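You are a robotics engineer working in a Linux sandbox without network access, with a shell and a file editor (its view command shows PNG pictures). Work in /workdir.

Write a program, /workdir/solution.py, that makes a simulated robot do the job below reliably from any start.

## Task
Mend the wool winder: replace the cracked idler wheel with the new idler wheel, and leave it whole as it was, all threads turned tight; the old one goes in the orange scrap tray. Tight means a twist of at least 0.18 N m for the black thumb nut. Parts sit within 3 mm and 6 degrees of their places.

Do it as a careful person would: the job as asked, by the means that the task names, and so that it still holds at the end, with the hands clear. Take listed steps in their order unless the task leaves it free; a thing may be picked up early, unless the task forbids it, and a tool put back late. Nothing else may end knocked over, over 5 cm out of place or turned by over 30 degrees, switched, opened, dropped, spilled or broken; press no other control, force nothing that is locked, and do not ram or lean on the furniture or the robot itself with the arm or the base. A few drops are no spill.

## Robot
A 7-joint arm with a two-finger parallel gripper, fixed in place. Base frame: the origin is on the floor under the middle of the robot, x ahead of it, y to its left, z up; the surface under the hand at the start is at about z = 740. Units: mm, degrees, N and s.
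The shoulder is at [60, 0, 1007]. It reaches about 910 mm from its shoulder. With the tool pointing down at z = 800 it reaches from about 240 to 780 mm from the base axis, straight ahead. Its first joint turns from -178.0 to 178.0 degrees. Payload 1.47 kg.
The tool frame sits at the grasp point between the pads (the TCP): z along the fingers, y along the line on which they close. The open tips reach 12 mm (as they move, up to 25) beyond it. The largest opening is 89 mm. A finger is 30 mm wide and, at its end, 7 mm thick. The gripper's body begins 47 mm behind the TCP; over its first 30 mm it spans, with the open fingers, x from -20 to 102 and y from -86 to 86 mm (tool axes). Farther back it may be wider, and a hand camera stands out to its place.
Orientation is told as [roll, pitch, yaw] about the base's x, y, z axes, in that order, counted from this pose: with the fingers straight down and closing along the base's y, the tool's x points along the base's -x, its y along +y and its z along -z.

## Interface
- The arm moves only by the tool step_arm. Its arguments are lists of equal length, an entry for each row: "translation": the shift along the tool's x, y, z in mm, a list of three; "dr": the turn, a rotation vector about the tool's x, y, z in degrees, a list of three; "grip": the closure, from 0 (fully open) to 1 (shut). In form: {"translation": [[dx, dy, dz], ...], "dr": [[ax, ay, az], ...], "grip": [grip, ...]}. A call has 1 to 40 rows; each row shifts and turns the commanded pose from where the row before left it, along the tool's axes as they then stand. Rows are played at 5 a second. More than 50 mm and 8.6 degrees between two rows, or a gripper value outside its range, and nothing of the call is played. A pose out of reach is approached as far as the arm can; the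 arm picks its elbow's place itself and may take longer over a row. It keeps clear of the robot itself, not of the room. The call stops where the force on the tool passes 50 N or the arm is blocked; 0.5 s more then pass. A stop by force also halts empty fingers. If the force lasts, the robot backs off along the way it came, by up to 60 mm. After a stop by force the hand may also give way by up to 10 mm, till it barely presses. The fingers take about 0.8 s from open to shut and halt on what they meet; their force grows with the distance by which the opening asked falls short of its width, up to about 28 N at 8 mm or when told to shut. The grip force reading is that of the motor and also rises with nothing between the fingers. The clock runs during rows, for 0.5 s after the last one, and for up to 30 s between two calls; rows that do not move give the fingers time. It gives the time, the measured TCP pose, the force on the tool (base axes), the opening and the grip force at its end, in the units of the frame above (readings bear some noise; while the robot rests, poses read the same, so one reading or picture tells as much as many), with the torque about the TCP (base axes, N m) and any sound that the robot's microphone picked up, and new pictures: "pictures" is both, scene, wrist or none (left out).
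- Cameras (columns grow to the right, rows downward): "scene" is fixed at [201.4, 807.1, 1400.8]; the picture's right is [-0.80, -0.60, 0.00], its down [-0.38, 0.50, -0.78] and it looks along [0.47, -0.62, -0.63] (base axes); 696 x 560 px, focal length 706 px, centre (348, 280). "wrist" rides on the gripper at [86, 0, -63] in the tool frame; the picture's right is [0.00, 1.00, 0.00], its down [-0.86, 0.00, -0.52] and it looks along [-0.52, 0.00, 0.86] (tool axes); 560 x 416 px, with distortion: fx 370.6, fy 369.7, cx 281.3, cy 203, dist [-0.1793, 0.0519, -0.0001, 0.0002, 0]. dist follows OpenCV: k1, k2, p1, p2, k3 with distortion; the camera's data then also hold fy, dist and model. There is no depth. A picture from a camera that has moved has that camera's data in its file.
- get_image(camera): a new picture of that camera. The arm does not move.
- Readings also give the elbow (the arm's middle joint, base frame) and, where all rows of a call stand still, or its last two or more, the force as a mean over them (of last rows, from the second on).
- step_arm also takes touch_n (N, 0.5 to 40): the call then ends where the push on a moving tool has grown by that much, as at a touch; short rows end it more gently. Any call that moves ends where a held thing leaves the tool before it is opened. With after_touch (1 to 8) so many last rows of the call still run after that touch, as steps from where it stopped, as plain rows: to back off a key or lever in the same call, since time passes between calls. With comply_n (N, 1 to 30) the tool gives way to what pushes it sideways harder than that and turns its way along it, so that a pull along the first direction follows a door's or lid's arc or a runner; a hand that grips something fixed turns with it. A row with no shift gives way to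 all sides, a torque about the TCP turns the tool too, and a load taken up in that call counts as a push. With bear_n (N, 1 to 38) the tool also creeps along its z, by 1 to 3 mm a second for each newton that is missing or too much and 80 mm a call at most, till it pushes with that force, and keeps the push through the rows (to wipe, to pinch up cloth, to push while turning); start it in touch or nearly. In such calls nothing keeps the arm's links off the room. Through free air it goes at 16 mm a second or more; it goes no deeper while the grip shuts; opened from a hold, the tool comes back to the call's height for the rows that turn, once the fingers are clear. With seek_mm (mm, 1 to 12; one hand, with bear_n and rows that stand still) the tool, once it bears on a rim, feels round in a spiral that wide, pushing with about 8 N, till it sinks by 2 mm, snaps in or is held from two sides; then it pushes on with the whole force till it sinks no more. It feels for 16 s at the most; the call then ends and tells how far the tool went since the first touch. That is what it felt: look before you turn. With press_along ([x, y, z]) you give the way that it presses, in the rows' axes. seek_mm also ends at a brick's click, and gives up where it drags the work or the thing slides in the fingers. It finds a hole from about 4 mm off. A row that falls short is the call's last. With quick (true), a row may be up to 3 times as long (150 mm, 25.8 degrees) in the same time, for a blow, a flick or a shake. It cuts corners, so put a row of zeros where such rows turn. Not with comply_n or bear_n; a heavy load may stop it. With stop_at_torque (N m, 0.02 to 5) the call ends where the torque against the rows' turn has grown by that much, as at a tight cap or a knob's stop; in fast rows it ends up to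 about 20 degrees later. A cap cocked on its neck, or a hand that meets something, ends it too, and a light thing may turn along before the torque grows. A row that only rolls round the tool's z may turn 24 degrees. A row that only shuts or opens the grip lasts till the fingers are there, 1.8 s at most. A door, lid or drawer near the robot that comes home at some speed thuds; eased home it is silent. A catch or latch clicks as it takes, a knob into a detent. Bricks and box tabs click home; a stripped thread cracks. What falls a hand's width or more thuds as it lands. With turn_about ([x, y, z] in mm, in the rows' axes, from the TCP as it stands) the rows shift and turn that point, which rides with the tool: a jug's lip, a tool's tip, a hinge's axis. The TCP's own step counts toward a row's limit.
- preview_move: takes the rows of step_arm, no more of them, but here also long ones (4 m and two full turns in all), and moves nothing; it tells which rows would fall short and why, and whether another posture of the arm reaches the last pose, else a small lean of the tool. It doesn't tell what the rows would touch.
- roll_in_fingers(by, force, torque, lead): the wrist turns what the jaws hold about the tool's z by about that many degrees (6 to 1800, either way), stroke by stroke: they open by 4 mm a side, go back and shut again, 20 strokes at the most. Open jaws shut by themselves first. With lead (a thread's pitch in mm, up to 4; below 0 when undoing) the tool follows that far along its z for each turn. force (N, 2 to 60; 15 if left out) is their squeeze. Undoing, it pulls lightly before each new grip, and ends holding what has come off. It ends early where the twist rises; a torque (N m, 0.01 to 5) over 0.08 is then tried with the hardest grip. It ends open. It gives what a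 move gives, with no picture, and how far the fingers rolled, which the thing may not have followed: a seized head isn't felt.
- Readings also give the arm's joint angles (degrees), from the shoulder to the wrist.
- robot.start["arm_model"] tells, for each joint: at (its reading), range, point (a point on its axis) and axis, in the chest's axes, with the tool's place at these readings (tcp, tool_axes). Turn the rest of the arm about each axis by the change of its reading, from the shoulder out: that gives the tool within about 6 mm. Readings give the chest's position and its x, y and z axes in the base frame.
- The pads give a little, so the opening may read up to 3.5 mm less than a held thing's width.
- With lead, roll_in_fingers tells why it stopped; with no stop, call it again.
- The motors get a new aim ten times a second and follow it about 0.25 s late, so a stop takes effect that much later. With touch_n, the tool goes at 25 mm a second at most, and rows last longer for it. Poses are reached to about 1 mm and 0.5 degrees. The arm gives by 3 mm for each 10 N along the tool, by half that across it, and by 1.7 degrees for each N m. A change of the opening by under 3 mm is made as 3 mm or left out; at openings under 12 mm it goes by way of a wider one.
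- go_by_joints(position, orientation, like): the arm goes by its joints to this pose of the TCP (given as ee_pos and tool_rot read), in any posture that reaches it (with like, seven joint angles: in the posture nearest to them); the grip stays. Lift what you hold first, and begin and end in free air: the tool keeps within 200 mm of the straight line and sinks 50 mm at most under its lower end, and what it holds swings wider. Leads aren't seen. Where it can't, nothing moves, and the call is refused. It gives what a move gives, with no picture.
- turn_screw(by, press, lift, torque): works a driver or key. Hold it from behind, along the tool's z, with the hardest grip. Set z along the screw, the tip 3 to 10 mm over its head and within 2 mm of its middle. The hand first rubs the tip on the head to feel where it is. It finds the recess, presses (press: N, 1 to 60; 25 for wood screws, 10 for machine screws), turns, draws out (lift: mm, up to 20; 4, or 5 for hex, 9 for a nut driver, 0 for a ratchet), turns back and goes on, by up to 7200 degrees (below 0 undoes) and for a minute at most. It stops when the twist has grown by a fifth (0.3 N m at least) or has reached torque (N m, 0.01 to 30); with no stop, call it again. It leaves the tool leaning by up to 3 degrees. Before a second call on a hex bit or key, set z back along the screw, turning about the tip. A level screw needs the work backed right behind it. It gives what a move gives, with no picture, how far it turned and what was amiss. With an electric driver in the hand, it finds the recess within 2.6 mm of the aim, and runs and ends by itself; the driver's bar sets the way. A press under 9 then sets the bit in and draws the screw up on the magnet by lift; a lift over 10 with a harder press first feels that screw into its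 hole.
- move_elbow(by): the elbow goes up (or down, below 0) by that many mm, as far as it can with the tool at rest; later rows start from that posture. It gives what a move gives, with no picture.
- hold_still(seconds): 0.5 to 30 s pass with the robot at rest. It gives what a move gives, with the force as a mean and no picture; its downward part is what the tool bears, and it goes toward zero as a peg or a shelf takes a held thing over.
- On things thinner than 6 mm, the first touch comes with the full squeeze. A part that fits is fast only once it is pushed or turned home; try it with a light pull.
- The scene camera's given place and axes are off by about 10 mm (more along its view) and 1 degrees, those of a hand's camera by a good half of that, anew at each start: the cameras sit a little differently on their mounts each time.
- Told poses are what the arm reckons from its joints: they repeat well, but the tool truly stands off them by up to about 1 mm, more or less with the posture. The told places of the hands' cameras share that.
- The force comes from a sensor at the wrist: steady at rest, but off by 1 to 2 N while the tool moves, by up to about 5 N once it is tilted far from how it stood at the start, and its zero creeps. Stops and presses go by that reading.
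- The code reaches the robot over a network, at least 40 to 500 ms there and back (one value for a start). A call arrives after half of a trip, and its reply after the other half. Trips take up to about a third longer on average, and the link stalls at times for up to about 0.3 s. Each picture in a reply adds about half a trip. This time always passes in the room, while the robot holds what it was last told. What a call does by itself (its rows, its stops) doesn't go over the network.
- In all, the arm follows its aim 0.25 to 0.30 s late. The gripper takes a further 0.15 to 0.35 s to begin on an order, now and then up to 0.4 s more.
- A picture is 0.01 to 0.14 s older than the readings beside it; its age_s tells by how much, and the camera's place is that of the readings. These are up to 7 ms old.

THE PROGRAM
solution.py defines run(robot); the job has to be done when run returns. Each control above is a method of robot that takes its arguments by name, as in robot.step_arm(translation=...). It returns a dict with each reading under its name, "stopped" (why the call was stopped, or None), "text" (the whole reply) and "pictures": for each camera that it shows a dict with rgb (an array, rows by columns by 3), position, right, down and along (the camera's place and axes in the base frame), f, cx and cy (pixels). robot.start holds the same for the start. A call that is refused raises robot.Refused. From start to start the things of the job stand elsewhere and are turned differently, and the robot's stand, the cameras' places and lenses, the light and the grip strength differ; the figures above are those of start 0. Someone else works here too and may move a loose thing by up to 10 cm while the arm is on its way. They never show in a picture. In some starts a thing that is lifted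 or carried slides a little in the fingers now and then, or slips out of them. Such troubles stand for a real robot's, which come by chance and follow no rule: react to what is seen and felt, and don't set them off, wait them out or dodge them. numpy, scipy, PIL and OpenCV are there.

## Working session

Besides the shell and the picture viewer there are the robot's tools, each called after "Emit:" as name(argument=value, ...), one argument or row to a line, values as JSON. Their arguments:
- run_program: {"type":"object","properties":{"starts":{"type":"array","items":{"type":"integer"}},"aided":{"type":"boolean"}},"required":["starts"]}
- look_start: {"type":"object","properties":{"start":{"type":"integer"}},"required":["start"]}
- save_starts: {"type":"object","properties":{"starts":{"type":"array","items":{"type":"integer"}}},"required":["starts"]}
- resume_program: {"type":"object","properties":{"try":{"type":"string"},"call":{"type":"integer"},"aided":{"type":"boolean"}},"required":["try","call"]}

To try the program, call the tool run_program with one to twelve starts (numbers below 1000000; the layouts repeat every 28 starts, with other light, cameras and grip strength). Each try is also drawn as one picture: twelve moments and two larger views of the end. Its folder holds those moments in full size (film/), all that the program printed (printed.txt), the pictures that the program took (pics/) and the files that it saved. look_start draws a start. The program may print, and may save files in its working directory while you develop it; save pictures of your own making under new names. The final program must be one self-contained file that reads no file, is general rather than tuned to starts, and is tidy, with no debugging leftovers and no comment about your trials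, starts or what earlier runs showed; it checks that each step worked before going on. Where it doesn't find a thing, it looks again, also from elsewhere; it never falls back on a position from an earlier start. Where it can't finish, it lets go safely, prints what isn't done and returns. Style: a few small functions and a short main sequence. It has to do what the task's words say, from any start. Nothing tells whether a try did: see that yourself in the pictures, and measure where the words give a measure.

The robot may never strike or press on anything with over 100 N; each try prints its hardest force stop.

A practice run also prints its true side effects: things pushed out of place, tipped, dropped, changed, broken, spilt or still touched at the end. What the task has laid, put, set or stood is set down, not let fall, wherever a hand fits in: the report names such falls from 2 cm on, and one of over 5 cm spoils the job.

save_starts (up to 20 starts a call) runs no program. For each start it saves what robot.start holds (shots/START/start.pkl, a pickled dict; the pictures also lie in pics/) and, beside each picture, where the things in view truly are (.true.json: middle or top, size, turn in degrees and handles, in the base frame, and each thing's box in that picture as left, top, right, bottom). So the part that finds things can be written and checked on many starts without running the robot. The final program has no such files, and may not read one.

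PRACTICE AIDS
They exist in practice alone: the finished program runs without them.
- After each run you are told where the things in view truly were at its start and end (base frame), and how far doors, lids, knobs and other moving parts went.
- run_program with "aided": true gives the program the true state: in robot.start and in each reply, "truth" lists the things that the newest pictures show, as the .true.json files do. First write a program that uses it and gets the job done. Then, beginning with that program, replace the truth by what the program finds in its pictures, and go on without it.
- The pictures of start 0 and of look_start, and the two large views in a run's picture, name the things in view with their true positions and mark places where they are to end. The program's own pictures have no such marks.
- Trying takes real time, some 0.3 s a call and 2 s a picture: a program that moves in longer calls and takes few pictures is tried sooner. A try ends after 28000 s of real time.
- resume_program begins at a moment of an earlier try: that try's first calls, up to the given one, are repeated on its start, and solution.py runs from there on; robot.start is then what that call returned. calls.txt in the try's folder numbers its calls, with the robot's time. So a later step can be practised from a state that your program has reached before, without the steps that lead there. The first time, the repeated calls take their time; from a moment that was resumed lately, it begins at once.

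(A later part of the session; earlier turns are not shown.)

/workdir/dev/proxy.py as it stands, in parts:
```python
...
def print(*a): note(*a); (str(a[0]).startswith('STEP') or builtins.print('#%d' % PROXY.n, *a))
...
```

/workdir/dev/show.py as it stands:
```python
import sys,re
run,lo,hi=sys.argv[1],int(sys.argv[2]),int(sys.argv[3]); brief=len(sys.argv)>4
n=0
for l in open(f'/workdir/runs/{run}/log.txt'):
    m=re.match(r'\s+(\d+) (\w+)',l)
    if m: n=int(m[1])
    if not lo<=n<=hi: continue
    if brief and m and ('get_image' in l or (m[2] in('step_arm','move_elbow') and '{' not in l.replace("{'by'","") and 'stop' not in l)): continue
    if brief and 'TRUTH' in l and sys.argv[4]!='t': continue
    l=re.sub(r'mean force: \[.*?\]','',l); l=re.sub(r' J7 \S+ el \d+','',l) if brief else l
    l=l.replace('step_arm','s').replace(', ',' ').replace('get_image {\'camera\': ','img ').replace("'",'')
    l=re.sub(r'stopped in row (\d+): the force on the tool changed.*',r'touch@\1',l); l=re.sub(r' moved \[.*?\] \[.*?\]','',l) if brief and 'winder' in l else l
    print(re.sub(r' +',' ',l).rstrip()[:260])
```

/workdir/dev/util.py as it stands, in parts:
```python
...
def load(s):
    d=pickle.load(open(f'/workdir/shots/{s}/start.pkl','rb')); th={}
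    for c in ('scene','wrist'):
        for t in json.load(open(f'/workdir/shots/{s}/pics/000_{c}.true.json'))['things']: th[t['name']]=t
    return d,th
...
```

```bash
cd /workdir && ls runs/011_start0 | head -20; python3 dev/show.py 011_start0 0 400 b | cut -c1-230 | head -150
```

```text
calls.txt
film
film.png
fits.pkl
log.pkl
log.txt
pics
printed.txt
solution.py
 0 start 0 t 0.0 p [400.3 83.8 1086.8] r [0.0 0.0 0.0] F [0.0 0.2 0.0] Tz 0.0 o 88.8
 search wool winder 1 0.73 [680. 311.1 740. ] err [ 5. -1.9 0.3] z 0.0 tilt 0.0/0
 search wool winder 4 0.85 [677.8 313.3 740. ] err [2.8 0.3 2. ] z 0.0 tilt 0.0/0
 fit wool winder 4 0.72 [675.6 312.4 740. ] err [ 0.6 -0.6 0.9] z 0.0 tilt 0.0/0 mount [-4. 3.5 -9.6] [0.08 0.36 -0.66]
 search leaflet 4 0.88 [880.4 380. 740. ] err [12.4 6. 0.2] z 0.0 tilt 0.0/0
 fit leaflet 4 0.64 [870. 378. 740.] moved [ 1.6 -10.6 0. ] [0. 0. 0.3] err [2. 4. 0.5] z 0.0 tilt 0.0/0
 search orange scrap tray 4 0.93 [651.1 55.6 740. ] err [ 9.1 -6.4 -179.3] z 0.0 tilt 0.0/None
 fit orange scrap tray 4 0.54 [644.7 59.3 740. ] moved [2.8 6.9 0. ] [ 0. 0. -1.3] err [ 2.7 -2.7 179.4] z 0.0 tilt 0.0/None
 search spares dish 4 0.92 [631.1 581.3 740. ] err [-0.9 -1.7 82.7] z 0.0 tilt 0.0/0
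 fit spares dish 4 0.69 [627.9 586.2 740. ] moved [-3.9 4.4 0. ] [0. 0. 9.] err [-4.1 3.2 91.7] z 0.0 tilt 0.0/0
 search new idler wheel 4 0.89 [629.1 580. 744. ] err [-2.9 -3. 0. ] z 0.0 tilt 0.0/0
 fit new idler wheel 4 0.98 [628.5 581. 744. ] moved [-0.6 1. 0. ] [0. 0. 0.] err [-3.5 -2. 0. ] z 0.0 tilt 0.0/0
 fit wool winder 7 0.74 [675.4 313. 740. ] err [ 0.4 -0. 0.5] z 0.0 tilt 0.0/0 mount [ -4. 2.1 -10.3] [-0.11 0.28 -0.23]
STEP take_off blue winding cone
 search wool winder 1 0.72 [671. 306.3 740. ] err [-4. -6.7 -1.3] z 0.0 tilt 0.0/0
 fit wool winder 1 0.52 [675.2 312.9 740. ] err [ 0.2 -0.1 0.5] z 0.0 tilt 0.0/0
 25 s 9 {touch_n: 5} t 54.4 p [669.7 264.7 867.3] r [-0.1 0.1 -96.4] F [0.0 0.0 0.2] Tz 0.0 o 54.0
 fit blue winding cone 1 0.49 [669.7 265. 806. ] moved [-0.3 0. 0. ] [0. 0. 0.] err [-0.3 0. 0. ] z 0.0 tilt 0.0/1
 31 s 20 {touch_n: 2.5} t 67.0 p [535.7 292.9 801.7] r [-0.1 0.1 -90.0] F [-0.2 -0.3 1.2] Tz 0.01 o 35.6 touch@14
STEP take_off black thumb nut
 search wool winder 1 0.82 [675.2 304. 740. ] err [ 0.2 -9. 2. ] z 0.0 tilt 0.0/0
 fit wool winder 1 0.78 [675.1 312.6 740. ] err [ 0.1 -0.4 0.5] z 0.0 tilt 0.0/0
 42 s 7 {touch_n: 5} t 83.8 p [675.0 312.9 812.8] r [0.1 0.1 -96.6] F [-0.3 0.0 0.3] Tz 0.0 o 45.2
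 45 roll_in_fingers 0 {by: -720 lead: -1 force: 25} t 152.2 p [675.3 313.0 814.9] r [-0.2 -0.3 -96.7] F [0.2 -0.1 0.2] Tz 0.0 o 40.7 ;fingers rolled: -720.0;strokes: 6
 46 roll_in_fingers 0 {by: -720 lead: -1 force: 25} t 219.1 p [675.3 312.7 817.0] r [0.3 -1.0 -96.0] F [0.1 -0.1 0.4] Tz 0.0 o 40.7 ;fingers rolled: -720.0;strokes: 6
 47 roll_in_fingers 0 {by: -720 lead: -1 force: 25} t 284.9 p [675.6 312.4 825.2] r [0.3 -1.3 -95.8] F [0.2 0.1 0.1] Tz 0.01 o 26.5 fingers rolled: -720.0;strokes: 6;stopped: it has come off its thread and is still held
 fit black thumb nut 1 0.84 [675.6 311.7 798. ] moved [ 0. -0.1 0. ] [-0. -0. -0.] err [-0.4 -0.3 0. ] z 1.0 tilt 1.4/1
 53 s 19 {touch_n: 2.5} t 295.4 p [574.9 392.6 767.5] r [-0.1 -0.1 -44.7] F [0.0 -0.2 0.9] Tz 0.01 o 26.5 touch@12
STEP take_off wheel guard
 search wool winder 1 0.83 [672.8 305.9 740. ] err [-2.2 -7.1 2. ] z 0.0 tilt 0.0/0
 fit wool winder 1 0.74 [675.4 312.6 740. ] err [ 0.4 -0.4 0.6] z 0.0 tilt 0.0/0
 64 s 6 {touch_n: 5} t 312.0 p [675.9 312.7 800.4] r [0.0 0.0 -96.3] F [0.2 -0.3 0.2] Tz 0.01 o 76.0
 fit wheel guard 1 0.82 [675.6 310.7 778. ] moved [1.8 0.4 0. ] [0. 0. 0.] err [-0.4 -2.3 0. ] z 0.0 tilt 0.0/1
 70 s 19 {touch_n: 2.5} t 324.9 p [495.5 394.8 762.3] r [-0.1 0.2 -75.4] F [0.1 -0.4 0.6] Tz 0.0 o 58.0 touch@13
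STEP scrap cracked idler wheel
 search wool winder 1 0.84 [675.4 303.7 740. ] err [ 0.4 -9.3 2. ] z 0.0 tilt 0.0/0
 fit wool winder 1 0.39 [674.6 303.8 740. ] err [-0.4 -9.2 0.6] z 0.0 tilt 0.0/0
 81 s 7 {touch_n: 5} t 341.4 p [674.2 303.8 788.0] r [0.2 -0.1 -96.4] F [0.1 -0.4 0.5] Tz 0.0 o 70.0
 fit cracked idler wheel 1 0.35 [676.3 305. 763. ] moved [-1.4 1.6 0. ] [ 0. 0. -0.] err [ 0.3 -8. 0. ] z 0.0 tilt 0.0/0
 search orange scrap tray 1 0.79 [642.9 62.8 740. ] err [ 0.9 0.8 -171. ] z 0.0 tilt 0.0/None
 fit orange scrap tray 1 0.87 [640.2 62.6 740. ] moved [-0.2 2.7 0. ] [ 0. 0. -8.4] err [ -1.8 0.6 -179.4] z 0.0 tilt 0.0/None
 89 s 19 {touch_n: 2.5} t 357.0 p [639.0 63.9 769.2] r [0.0 -0.1 -158.4] F [0.1 -0.4 0.5] Tz 0.01 o 50.8 touch@13
STEP put_on new idler wheel
 search new idler wheel 1 0.86 [631.2 581.6 744. ] err [-0.8 -1.4 0. ] z 0.0 tilt 0.0/0
 fit new idler wheel 1 0.99 [631.4 583.1 744. ] moved [0.2 1.5 0. ] [0. 0. 0.] err [-0.6 0.1 0. ] z 0.0 tilt 0.0/0
 101 s 7 {touch_n: 5} t 377.5 p [632.2 584.8 773.4] r [0.0 29.9 -135.3] F [-0.3 -0.4 0.4] Tz 0.0 o 70.0
 fit new idler wheel 1 0.99 [631.1 583.6 744. ] moved [-0.2 -0.6 0. ] [0. 0. 0.] err [ 0.1 -0.4 -0. ] z 0.0 tilt 0.0/0
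 107 s 19 {touch_n: 2.5} t 388.6 p [536.0 486.2 769.5] r [-0.1 29.9 -135.0] F [-0.2 -0.2 0.7] Tz -0.02 o 51.7 touch@12
 search new idler wheel 1 0.87 [533.6 484.2 740. ] err [-1.4 -0.8 0. ] z 0.0 tilt 0.0/0
 fit new idler wheel 1 1.00 [534.4 484.7 740. ] moved [0.8 0.4 0. ] [0. 0. 0.] err [-0.6 -0.3 0. ] z 0.0 tilt 0.0/0
 118 s 7 {touch_n: 5} t 404.6 p [534.0 484.7 765.1] r [0.1 0.0 -135.3] F [0.0 -0.3 0.2] Tz 0.0 o 69.6
 fit new idler wheel 1 0.93 [534.2 484.1 740. ] moved [0.5 0.3 0. ] [0. 0. 0.] err [-0.8 -0.9 -0. ] z 0.0 tilt 0.0/0
 search wool winder 1 0.76 [674.6 319.3 740. ] err [-0.4 6.3 3.7] z 0.0 tilt 0.0/0
 fit wool winder 1 0.53 [675.9 319.8 740. ] err [0.9 6.8 0.4] z 0.0 tilt 0.0/0
 fit new idler wheel 1 0.97 [676.6 318.9 854.5] moved [-0.6 -0.6 0.4] [-0.3 -0.7 0. ] err [-0.4 -1.1 -0. ] z 0.5 tilt 0.7/0
 fit new idler wheel 1 0.99 [675.8 320.3 805.8] moved [-0.8 -0.5 0.2] [-0.2 -0.4 -0. ] err [-0.2 -0.7 -0. ] z 0.8 tilt 0.5/0
 128 s 33 {touch_n: 4} t 417.9 p [676.1 320.5 824.0] r [0.0 0.2 -96.4] F [0.1 0.0 0.8] Tz 0.0 o 51.7 touch@8
 129 s 3 {bear_n: 6 seek_mm: 3} t 435.4 p [673.0 321.8 823.6] r [0.7 -0.2 -98.3] F [-1.0 -3.9 7.3] Tz -0.02 o 51.7 ;the tool went since the first touch: [-3.2 1.6 -0.5]
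 130 s 28 {touch_n: 4} t 436.7 p [672.3 322.3 823.0] r [0.3 0.1 -97.0] F [0.0 -0.9 0.6] Tz 0.0 o 51.7 touch@3
 131 s 3 {bear_n: 6 seek_mm: 3} t 454.1 p [672.1 325.3 822.1] r [0.6 0.0 -98.8] F [-0.8 -2.1 5.8] Tz -0.01 o 51.7 ;the tool went since the first touch: [-0.3 2.4 -0.8]
 132 s 27 {touch_n: 4} t 455.5 p [671.7 325.7 821.5] r [0.3 0.0 -98.0] F [0.0 -0.1 -0.2] Tz -0.01 o 51.7 touch@4
 133 s 3 {bear_n: 6 seek_mm: 3} t 472.8 p [670.5 324.1 821.1] r [0.6 0.3 -98.1] F [-0.3 1.0 5.7] Tz 0.0 o 51.7 ;the tool went since the first touch: [-0.6 -1.7 -0.4]
 134 s 26 {touch_n: 4} t 474.3 p [670.5 324.3 821.0] r [0.7 0.2 -98.5] F [-0.3 -0.2 0.0] Tz -0.01 o 51.7 touch@4
 135 s 3 {bear_n: 6 seek_mm: 3} t 491.7 p [670.7 323.6 820.8] r [1.0 0.6 -98.4] F [0.6 3.1 6.2] Tz 0.02 o 51.7 ;the tool went since the first touch: [-0.2 -1.0 -0.1]
MISHAP the new idler wheel does not go on its post
 138 s 19 {touch_n: 2.5} t 499.4 p [535.7 179.8 771.8] r [0.4 -0.1 -119.9] F [0.4 -0.1 -0.1] Tz -0.01 o 51.7 touch@8
STEP put_on new idler wheel
 search new idler wheel 1 0.87 [534. 177.9 740. ] err [-2. -1.1 0. ] z 0.0 tilt 0.0/0
 fit new idler wheel 1 1.00 [535.2 178.5 740. ] moved [1.2 0.6 0. ] [0. 0. 0.] err [-0.8 -0.5 0. ] z 0.0 tilt 0.0/0
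 149 s 7 {touch_n: 5} t 515.0 p [535.2 178.8 765.4] r [-0.1 0.1 -119.9] F [0.3 -0.1 0.4] Tz -0.01 o 69.6
 fit new idler wheel 1 0.97 [535.4 178.2 740. ] moved [0.1 0.3 0. ] [ 0. 0. -0.] err [-0.6 -0.8 -0. ] z 0.0 tilt 0.0/0
 search wool winder 1 0.76 [671.5 306.5 740. ] err [-3.5 -6.5 -3. ] z 0.0 tilt 0.0/0
 fit wool winder 1 1.00 [675.2 312.3 740. ] err [ 0.2 -0.7 0.4] z 0.0 tilt 0.0/0
 fit new idler wheel 1 1.00 [678.2 333.3 854.1] moved [-0. 0.1 0.7] [ 0.1 -0.5 0. ] err [ 0.2 -0.7 -0. ] z 0.1 tilt 0.8/0
 fit new idler wheel 1 0.99 [675.7 311.5 805.9] moved [-0. -0.4 -0.1] [-0.1 -0.6 -0. ] err [-0.3 -1.5 -0. ] z -0.1 tilt 0.8/0
 159 s 33 {touch_n: 4} t 533.9 p [675.4 312.2 788.7] r [0.1 0.0 -96.9] F [0.4 -0.4 0.6] Tz 0.0 o 51.7 touch@32
 fit new idler wheel 1 0.71 [675.8 311.8 762.9] moved [-0.2 0.1 -0.2] [ 0.1 -0.9 0. ] err [-0.2 -1.2 -0. ] z -0.1 tilt 1.0/0
STEP put_on wheel guard
 search wheel guard 1 0.87 [496.5 393.5 740. ] err [ 1.5 -1.5 0. ] z 0.0 tilt 0.0/0
 fit wheel guard 1 0.88 [495.6 394. 740. ] moved [-0.9 0.6 0. ] [0. 0. 0.] err [ 0.6 -1. 0. ] z 0.0 tilt 0.0/0
 171 s 6 {touch_n: 5} t 551.2 p [495.3 394.1 762.8] r [-0.3 0.1 -74.8] F [0.0 -0.5 0.3] Tz 0.0 o 75.6
 fit wheel guard 1 0.79 [495.3 394. 740. ] moved [-0.1 -0.2 0. ] [0. 0. 0.] err [ 0.3 -1. 0. ] z 0.0 tilt 0.0/0
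 search wool winder 1 0.76 [670.7 303.4 740. ] err [-4.3 -9.6 -1.3] z 0.0 tilt 0.0/0
 fit wool winder 1 1.00 [675.3 312.5 740. ] err [ 0.3 -0.5 0.4] z 0.0 tilt 0.0/0
 fit wheel guard 1 0.94 [676.8 324.4 853. ] moved [ 2.5 0.5 -1.8] [-0. -1. 0.] err [-0.2 -3.6 0. ] z -2.0 tilt 1.4/0
 fit wheel guard 1 0.78 [675.2 312.2 806.7] moved [0.1 0.2 0. ] [-0.1 -0. 0. ] err [ 0.2 -0.8 0. ] z -0.3 tilt 0.1/0
 181 s 23 {touch_n: 4} t 568.1 p [675.1 312.6 801.6] r [-0.3 0.2 -96.6] F [0.0 -0.4 0.5] Tz -0.01 o 58.0 touch@22
 fit wheel guard 1 0.85 [675.6 315.9 781.4] moved [-3.5 0.2 2.9] [-0.3 0.7 -0. ] err [0.6 2.9 0. ] z 3.4 tilt 0.8/0
STEP put_on black thumb nut
 search black thumb nut 1 0.87 [575.5 393.1 740. ] err [1.5 0.1 0. ] z 0.0 tilt 0.0/0
 fit black thumb nut 1 0.85 [574.9 392.3 740. ] moved [-0.7 -0.8 0. ] [0. 0. 0.] err [ 0.9 -0.7 0. ] z 0.0 tilt 0.0/0
 193 s 7 {touch_n: 5} t 585.7 p [575.5 392.4 766.9] r [0.1 -0.1 -59.8] F [0.2 -0.3 0.1] Tz -0.01 o 45.2
 fit black thumb nut 1 0.97 [575.6 392.4 740. ] moved [0.3 0.7 0. ] [ 0. 0. -0.] err [ 0.6 -0.6 -0. ] z 0.0 tilt 0.0/0
 search wool winder 1 0.78 [675.3 319.2 740. ] err [ 0.3 6.2 -4.7] z 0.0 tilt 0.0/0
 fit wool winder 1 0.16 [676.9 317.8 740. ] err [ 1.9 4.8 -2.8] z 0.0 tilt 0.0/0
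 search wool winder 1 0.78 [675.3 319.2 740. ] err [ 0.3 6.2 -4.7] z 0.0 tilt 0.0/0
 fit wool winder 1 0.16 [676.9 317.8 740. ] err [ 1.9 4.8 -2.8] z 0.0 tilt 0.0/0
 search wool winder 1 0.80 [679.7 316.9 740. ] err [ 4.7 3.9 -1.3] z 0.0 tilt 0.0/0
 search wool winder 4 0.93 [679.7 310.3 740. ] err [ 4.7 -2.7 0.3] z 0.0 tilt 0.0/0
 fit wool winder 4 0.72 [675.5 312.9 740. ] err [ 0.5 -0.1 0.5] z 0.0 tilt 0.0/0
 search wool winder 1 0.78 [677.8 304. 740. ] err [ 2.8 -9. 3.7] z 0.0 tilt 0.0/0
 fit wool winder 1 0.77 [675.2 312.6 740. ] err [ 0.2 -0.4 0.4] z 0.0 tilt 0.0/0
 fit black thumb nut 1 0.96 [677. 326.6 853.9] moved [ 0.8 -0.1 -0.9] [ 0.1 -0.6 0. ] err [ 0. -1.4 -0. ] z -1.1 tilt 0.5/0
 fit black thumb nut 1 0.98 [674.7 311.8 806. ] moved [ 0.7 0.4 -0.4] [-0.1 -0.4 0. ] err [-0.3 -1.2 -0. ] z -1.0 tilt 0.3/0
 216 s 14 {touch_n: 4} t 630.9 p [675.1 311.8 819.6] r [0.0 0.0 -96.5] F [0.5 -0.2 0.8] Tz -0.01 o 28.0 touch@12
 fit black thumb nut 1 0.86 [675.5 316.8 796.8] moved [-5.1 -0.2 4.2] [-0.1 2. 0. ] err [ 0.5 3.8 -0. ] z 4.8 tilt 2.1/0
 218 roll_in_fingers 0 {by: 720 lead: 1 force: 25 torque: 0.25} t 674.5 p [675.3 313.7 817.2] r [0.4 0.1 82.7] F [-0.6 -0.4 -0.1] Tz 0.0 o 42.0 ;fingers rolled: 720.0;strokes: 5
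 219 roll_in_fingers 0 {by: 720 lead: 1 force: 25 torque: 0.25} t 726.7 p [674.7 314.1 815.7] r [0.5 -0.5 82.6] F [-0.1 0.0 0.0] Tz -0.01 o 42.0 ;fingers rolled: 720.0;strokes: 5
 220 roll_in_fingers 0 {by: 720 lead: 1 force: 25 torque: 0.25} t 789.7 p [675.5 312.2 813.6] r [-0.5 -1.1 132.8] F [-0.3 -0.1 0.2] Tz -0.02 o 42.0 ;fingers rolled: 672.0;strokes: 6;stopped: the twist at the wrist rose to the torq
twist 0.33 height 786.605016993854
STEP put_on blue winding cone
 search blue winding cone 1 0.59 [511.6 289.8 740. ] err [ 49.6 -29.2 0. ] z 0.0 tilt 0.0/0
 fit blue winding cone 1 0.07 [514.5 289.7 740. ] moved [ 2.9 -0.1 0. ] [0. 0. 0.] err [ 52.5 -29.3 0. ] z 0.0 tilt 0.0/0
 search blue winding cone 1 0.85 [458.2 312.5 740. ] err [-3.8 -6.5 0. ] z 0.0 tilt 0.0/0
 fit blue winding cone 1 0.80 [460.6 319.6 740. ] moved [2.4 7.2 0. ] [0. 0. 0.] err [-1.4 0.6 0. ] z 0.0 tilt 0.0/0
 search blue winding cone 1 0.83 [457.9 320.3 740. ] err [-4.1 1.3 0. ] z 0.0 tilt 0.0/0
 fit blue winding cone 1 0.66 [461.2 319.9 740. ] moved [ 3.2 -0.4 0. ] [0. 0. 0.] err [-0.8 0.9 0. ] z 0.0 tilt 0.0/0
 236 s 9 {touch_n: 5} t 813.8 p [461.0 319.6 801.4] r [-0.1 0.2 135.1] F [-0.1 0.0 0.3] Tz -0.01 o 54.0
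 fit blue winding cone 1 0.46 [460.6 319.9 740. ] moved [0.4 0.4 0. ] [0. 0. 0.] err [-1.4 0.9 -0. ] z 0.0 tilt 0.0/0
 search wool winder 1 0.70 [684.1 317.1 740. ] err [ 9.1 4.1 12. ] z 0.0 tilt 0.0/0
 fit wool winder 1 0.14 [679.2 318.3 740. ] err [4.2 5.3 7.1] z 0.0 tilt 0.0/0
 search wool winder 1 0.70 [684.1 317.1 740. ] err [ 9.1 4.1 12. ] z 0.0 tilt 0.0/0
 fit wool winder 1 0.14 [679.2 318.3 740. ] err [4.2 5.3 7.1] z 0.0 tilt 0.0/0
 search wool winder 1 0.82 [679.7 317.1 740. ] err [ 4.7 4.1 -3. ] z 0.0 tilt 0.0/0
 search wool winder 4 0.90 [677.4 308.2 740. ] err [ 2.4 -4.8 -1.3] z 0.0 tilt 0.0/0
 fit wool winder 4 0.72 [675.3 312.9 740. ] err [ 0.3 -0.1 0.5] z 0.0 tilt 0.0/0
 search wool winder 1 0.70 [666.4 317.3 740. ] err [-8.6 4.3 -6.3] z 0.0 tilt 0.0/0
 fit wool winder 1 1.00 [674.9 312.6 740. ] err [-0.1 -0.4 0.3] z 0.0 tilt 0.0/0
 fit blue winding cone 1 0.65 [678. 330.2 856.9] moved [-2.2 -0.2 1.7] [-0.2 1.2 -0. ] err [ 1. 1.2 -0. ] z 2.9 tilt 1.4/1
 fit blue winding cone 1 0.64 [669. 267. 836.8] moved [-2. -0. 1.9] [-0.2 1.2 -0. ] err [ 0. 1. -0.] z 1.8 tilt 1.2/0
 260 s 23 {touch_n: 4} t 864.2 p [669.4 265.2 875.1] r [-0.1 0.1 -96.7] F [-0.1 -0.2 -0.2] Tz 0.0 o 36.0 touch@18
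 261 s 3 {bear_n: 6 seek_mm: 3} t 882.2 p [669.2 266.0 868.0] r [0.2 -0.2 -97.4] F [0.1 -0.5 4.6] Tz -0.03 o 36.0 ;the tool went since the first touch: [-0.3 0.9 0.0]
 262 s 4 {touch_n: 4} t 883.6 p [669.2 265.7 868.0] r [0.2 -0.1 -97.4] F [0.1 -0.2 1.3] Tz -0.02 o 36.0 touch@4
 fit blue winding cone 1 0.61 [669.6 266.8 807.7] moved [-1.9 -0.3 1.4] [-0.2 0.9 -0. ] err [ 0.6 0.8 -0. ] z 2.7 tilt 0.6/1
real 1295.0315454006195 cpu 29.361419534
```

View /workdir/start0/pics/000_scene.png

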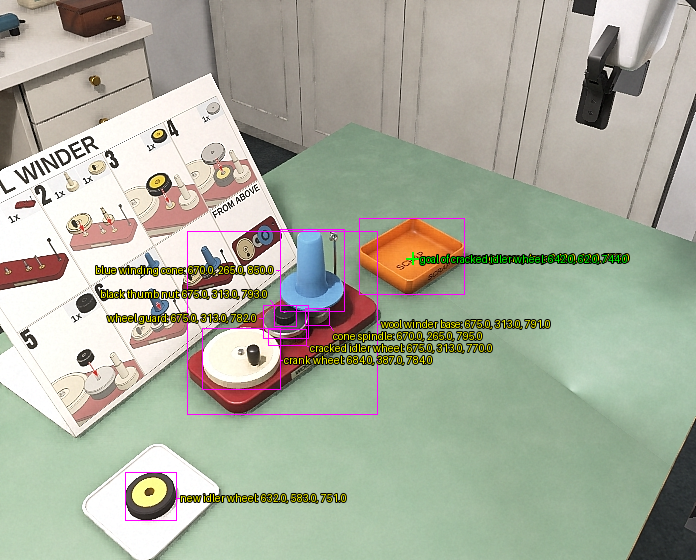

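```bash
cd /workdir && python3 - <<'E'
import json,glob,collections
c=collections.Counter(); ex={}
for f in glob.glob('shots/*/pics/*.true.json'):
    d=json.load(open(f)); d=d if isinstance(d,list) else d.get('things',d)
    for t in d:
        c[t['name']]+=1; ex.setdefault(t['name'],[]).append((f.split('/')[1],t.get('centre',t.get('top')),t.get('size')))
for k,v in c.items(): print(k,v,ex[k][:2])
E
grep -n "TRUTH" runs/011_start27/log.txt | head -60; python3 dev/show.py 011_start27 0 999 | grep -n -B12 -A6 "MISHAP the fingers" | cut -c1-200
```

```text
wool winder base 80 [('3', [628.0, -5.0, 791.0], [260.0, 112.0, 103.0]), ('3', [628.0, -5.0, 791.0], [260.0, 112.0, 103.0])]
crank wheel 80 [('3', [608.0, 67.0, 784.0], [96.0, 95.0, 42.0]), ('3', [608.0, 67.0, 784.0], [96.0, 95.0, 42.0])]
cone spindle 80 [('3', [641.0, -51.0, 795.0], [44.0, 44.0, 64.0]), ('3', [641.0, -51.0, 795.0], [44.0, 44.0, 64.0])]
new idler wheel 80 [('3', [585.0, 258.0, 751.0], [52.0, 51.0, 14.0]), ('3', [585.0, 258.0, 751.0], [52.0, 51.0, 14.0])]
wheel guard 80 [('3', [628.0, -5.0, 782.0], [58.0, 58.0, 8.0]), ('3', [628.0, -5.0, 782.0], [58.0, 58.0, 8.0])]
blue winding cone 80 [('3', [641.0, -51.0, 850.0], [84.0, 80.0, 89.0]), ('3', [641.0, -51.0, 850.0], [84.0, 80.0, 89.0])]
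black thumb nut 80 [('3', [628.0, -5.0, 793.0], [28.0, 27.0, 13.0]), ('3', [628.0, -5.0, 793.0], [28.0, 27.0, 13.0])]
cracked idler wheel 78 [('3', [628.0, -5.0, 770.0], [52.0, 51.0, 14.0]), ('3', [628.0, -5.0, 770.0], [52.0, 51.0, 14.0])]
orange scrap tray inside 80 [('3', [646.0, -238.0, 744.0], [120.0, 100.0]), ('3', [646.0, -238.0, 744.0], [120.0, 100.0])]
orange scrap tray 38 [('3', [646.0, -238.0, 755.0], [130.0, 110.0, 30.0]), ('3', [646.0, -238.0, 755.0], [130.0, 110.0, 30.0])]
winder leaflet 14 [('39', [337.0, 298.0, 873.0], [420.0, 193.0, 265.0]), ('39', [337.0, 298.0, 873.0], [420.0, 193.0, 265.0])]
white spares dish 2 [('31', [585.0, 258.0, 744.0], [110.0, 110.0, 8.0]), ('31', [585.0, 258.0, 744.0], [110.0, 110.0, 8.0])]
46:      TRUTH moved blue winding cone [652.0, 277.0, 851.0] -> [652.0, 277.0, 879.0] tilt 0
48:      TRUTH moved blue winding cone [652.0, 277.0, 879.0] -> [516.0, 305.0, 799.0] tilt 0
50:      TRUTH moved blue winding cone [516.0, 305.0, 799.0] -> [516.0, 306.0, 785.0] tilt 0
70:      TRUTH moved black thumb nut [656.0, 325.0, 797.0] -> [656.0, 325.0, 804.0] tilt 1
76:      TRUTH moved black thumb nut [656.0, 325.0, 804.0] -> [656.0, 325.0, 812.0] tilt 1
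78:      TRUTH moved black thumb nut [656.0, 325.0, 812.0] -> [556.0, 404.0, 764.0] tilt 0
80:      TRUTH moved black thumb nut [556.0, 404.0, 764.0] -> [556.0, 404.0, 747.0] tilt 0
100:      TRUTH moved wheel guard [656.0, 325.0, 782.0] -> [656.0, 326.0, 810.0] tilt 0
102:      TRUTH moved wheel guard [656.0, 326.0, 810.0] -> [555.0, 486.0, 759.0] tilt 0
104:      TRUTH moved wheel guard [555.0, 486.0, 759.0] -> [556.0, 486.0, 744.0] tilt 0
124:      TRUTH moved cracked idler wheel [656.0, 325.0, 770.0] -> [656.0, 325.0, 813.0] tilt 1
126:      TRUTH moved cracked idler wheel [656.0, 325.0, 813.0] -> [614.0, 69.0, 841.0] tilt 1
128:      TRUTH moved cracked idler wheel [614.0, 69.0, 841.0] -> [614.0, 70.0, 821.0] tilt 0
133:      TRUTH moved cracked idler wheel [614.0, 70.0, 821.0] -> [611.0, 71.0, 766.0] tilt 0
135:      TRUTH moved cracked idler wheel [611.0, 71.0, 766.0] -> [611.0, 70.0, 751.0] tilt 0
156:      TRUTH moved new idler wheel [636.0, 644.0, 751.0] -> [636.0, 644.0, 765.0] tilt 0
158:      TRUTH moved new idler wheel [636.0, 644.0, 765.0] -> [475.0, 545.0, 762.0] tilt 0
160:      TRUTH moved new idler wheel [475.0, 545.0, 762.0] -> [476.0, 546.0, 747.0] tilt 0
179:      TRUTH moved new idler wheel [476.0, 546.0, 747.0] -> [476.0, 546.0, 762.0] tilt 0
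181:      TRUTH moved new idler wheel [476.0, 546.0, 762.0] -> [657.0, 339.0, 862.0] tilt 0
188:      TRUTH moved new idler wheel [657.0, 339.0, 862.0] -> [655.0, 325.0, 813.0] tilt 0
192:      TRUTH moved new idler wheel [655.0, 325.0, 813.0] -> [656.0, 325.0, 778.0] tilt 0
194:      TRUTH moved new idler wheel [656.0, 325.0, 778.0] -> [655.0, 326.0, 770.0] tilt 1
211:      TRUTH moved wheel guard [556.0, 486.0, 744.0] -> [606.0, 522.0, 744.0] tilt 0
214:      TRUTH moved wheel guard [606.0, 522.0, 744.0] -> [582.0, 516.0, 744.0] tilt 0
218:      TRUTH moved wheel guard [582.0, 516.0, 744.0] -> [589.0, 518.0, 744.0] tilt 0
243:      TRUTH moved wheel guard [589.0, 517.0, 744.0] -> [589.0, 517.0, 758.0] tilt 0
245:      TRUTH moved wheel guard [589.0, 517.0, 758.0] -> [555.0, 484.0, 759.0] tilt 0
247:      TRUTH moved wheel guard [555.0, 484.0, 759.0] -> [556.0, 485.0, 744.0] tilt 0
266:      TRUTH moved wheel guard [556.0, 485.0, 744.0] -> [556.0, 485.0, 758.0] tilt 0
268:      TRUTH moved wheel guard [556.0, 485.0, 758.0] -> [656.0, 340.0, 860.0] tilt 0
275:      TRUTH moved wheel guard [656.0, 340.0, 859.0] -> [656.0, 325.0, 810.0] tilt 0
279:      TRUTH moved wheel guard [656.0, 325.0, 810.0] -> [656.0, 325.0, 783.0] tilt 0
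301:      TRUTH moved black thumb nut [555.0, 404.0, 747.0] -> [555.0, 404.0, 762.0] tilt 0
303:      TRUTH moved black thumb nut [555.0, 404.0, 762.0] -> [657.0, 340.0, 861.0] tilt 0
310:      TRUTH moved black thumb nut [657.0, 340.0, 861.0] -> [654.0, 325.0, 812.0] tilt 0
314:      TRUTH moved black thumb nut [655.0, 325.0, 813.0] -> [656.0, 325.0, 799.0] tilt 0
363:      TRUTH moved blue winding cone [516.0, 305.0, 785.0] -> [657.0, 341.0, 884.0] tilt 1
371:      TRUTH moved blue winding cone [658.0, 341.0, 884.0] -> [651.0, 277.0, 865.0] tilt 0
375:      TRUTH moved blue winding cone [651.0, 276.0, 864.0] -> [652.0, 277.0, 851.0] tilt 0
379:      TRUTH moved blue winding cone [650.0, 276.0, 851.0] -> [653.0, 275.0, 851.0] tilt 1
384:      TRUTH moved blue winding cone [650.0, 277.0, 851.0] -> [653.0, 277.0, 851.0] tilt 1
387:      TRUTH moved blue winding cone [653.0, 277.0, 851.0] -> [652.0, 276.0, 891.0] tilt 1
389:      TRUTH moved blue winding cone [652.0, 276.0, 891.0] -> [515.0, 305.0, 785.0] tilt 0
410:      TRUTH moved blue winding cone [515.0, 305.0, 785.0] -> [515.0, 305.0, 799.0] tilt 0
412:      TRUTH moved blue winding cone [515.0, 305.0, 799.0] -> [657.0, 340.0, 899.0] tilt 0
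419:      TRUTH moved blue winding cone [657.0, 340.0, 899.0] -> [651.0, 277.0, 879.0] tilt 0
423:      TRUTH moved blue winding cone [651.0, 277.0, 879.0] -> [652.0, 277.0, 851.0] tilt 0
205- 138 s 12 t 437.3 p [555.9 485.0 826.5] r [-0.2 -0.3 -75.1] F [0.3 -0.2 0.1] Tz 0.02 o 88.9 J7 -56.1 el 1126
206- 139 img wrist}
207- search wheel guard 1 0.86 [556.2 484.9 740. ] err [ 0.2 -1.1 0. ] z 0.0 tilt 0.0/0
208- fit wheel guard 1 0.78 [555.9 485.4 740. ] moved [-0.3 0.5 0. ] [0. 0. 0.] err [-0.1 -0.6 0. ] z 0.0 tilt 0.0/0
209- 140 s 1 t 439.1 p [556.1 484.9 827.4] r [-0.1 -0.3 -75.1] F [0.3 -0.2 0.2] Tz 0.02 o 76.0 J7 -56.1 el 1127
210- 141 s 2 t 440.2 p [556.1 484.9 827.4] r [-0.1 -0.3 -75.1] F [0.3 -0.3 0.3] Tz 0.02 o 76.0 J7 -56.1 el 1127
211- TRUTH moved wheel guard [556.0 486.0 744.0] -> [606.0 522.0 744.0] tilt 0
212- 142 s 4 t 441.7 p [555.9 485.6 779.0] r [-0.1 0.2 -75.1] F [0.3 -0.3 0.2] Tz 0.01 o 76.0 J7 -56.0 el 1112
213- 143 s 6 {touch_n: 5} t 443.6 p [556.6 485.9 764.7] r [0.1 0.2 -75.2] F [-0.1 -0.7 3.1] Tz -0.01 o 76.4 J7 -55.8 el 1106
214- TRUTH moved wheel guard [606.0 522.0 744.0] -> [582.0 516.0 744.0] tilt 0
215- 144 s 1 t 445.6 p [558.3 487.7 772.3] r [0.6 0.5 -74.8] F [0.3 -0.3 10.4] Tz 0.04 o 0.0 J7 -56.2 el 1108
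216- 145 s 2 t 446.7 p [558.3 487.7 772.3] r [0.6 0.5 -74.8] F [0.4 -0.2 10.4] Tz 0.03 o 0.0 J7 -56.2 el 1108
217:MISHAP the fingers have missed the wheel guard
218- TRUTH moved wheel guard [582.0 516.0 744.0] -> [589.0 518.0 744.0] tilt 0
219- 146 s 1 t 448.8 p [558.2 487.9 773.0] r [0.6 0.5 -74.7] F [0.4 -0.1 1.6] Tz 0.02 o 14.0 J7 -56.2 el 1109
220- 147 s 2 t 449.9 p [558.2 487.9 772.9] r [0.6 0.5 -74.7] F [0.5 0.1 1.9] Tz 0.02 o 14.0 J7 -56.2 el 1109
221- 148 s 4 t 451.3 p [556.6 486.1 807.8] r [0.2 0.4 -74.7] F [0.4 -0.2 -0.1] Tz 0.01 o 14.0 J7 -56.4 el 1123
222-STEP put_on wheel guard
223- 149 s 1 t 453.0 p [556.6 486.2 808.0] r [0.2 0.4 -74.7] F [0.4 -0.2 0.0] Tz 0.01 o 88.9 J7 -56.4 el 1123
```

```bash
cd /workdir && cat tmp/t2.py; ls runs/011_start27/film; cat runs/011_start27/printed.txt | tail -20
```

```text
exec(open('/workdir/dev/off.py').read())
ims=[]
for s in (2,3,7,11,14,15,19,22,23,27,32,38):
    E,th=replay(f'010_start{s}'); t0=time.time(); V=[mkview(e) for e in E]
    c=np.mean([v.tool[:3,3] for v in V],axis=0)
    W,sw=search(V,WINDER,grid(c,300,20),20); e0=err(W,th['wool winder base'])
    W,fw=fit(V,WINDER,W,[10,10,0,0,0,5],reaches=(14,8,4,2.5,2),mount_spread=[6,6,8,.7,.7,.7]); m=V[0].mount
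    L,sl=search(V,LEAFLET,grid(W[:3,3],450,24),24); L,fl=fit(V,LEAFLET,L,[15,10,0,0,0,3],reaches=(12,8,4,2))
    for v in V: v.hide(apply(L,BOARD))
    T,st=search(V,TRAY,grid(W[:3,3],500,20),20); T,ft=fit(V,TRAY,T,[10,10,0,0,0,8])
    N,sn=search(V,NEW_WHEEL,grid(W[:3,3],500,8)+4*UP,8); N,fn=fit(V,NEW_WHEEL,N,[10,10,0,0,0,0])
    D,sd=search(V,DISH,grid(N[:3,3],100,10),10); D,fd=fit(V,DISH,D,[10,10,0,0,0,8])
    print(s,'W %.2f %.2f'%(sw,fw),e0,err(W,th['wool winder base']),'m',m[:3,3],turn_of(m),'L %.2f %.2f'%(sl,fl),err(L,th['winder leaflet']),'T %.2f %.2f'%(st,ft),err(T,th['orange scrap tray inside']),'N %.2f %.2f'%(sn,fn),err(N,th['new idler wheel'])[:2],'D %.2f %.2f'%(sd,fd),err(D,th['new idler wheel']),'%.1fs'%(time.time()-t0))
    ims+=[draw(v,[(WINDER,W),(LEAFLET,L),(TRAY,T),(NEW_WHEEL,N),(DISH,D)]) for v in V]
sheet(ims,8,.43)
00_0s.png
01_14s.png
02_42s.png
03_66s.png
04_145s.png
05_293s.png
06_344s.png
07_404s.png
08_474s.png
09_631s.png
10_747s.png
11_869s.png
#146 MISHAP the fingers have missed the wheel guard
#216 twist 0.3 height 786.4039756146882
#256 MISHAP the blue winding cone does not go on its post
#286 real 1342.7848851680756 cpu 26.067069553
```

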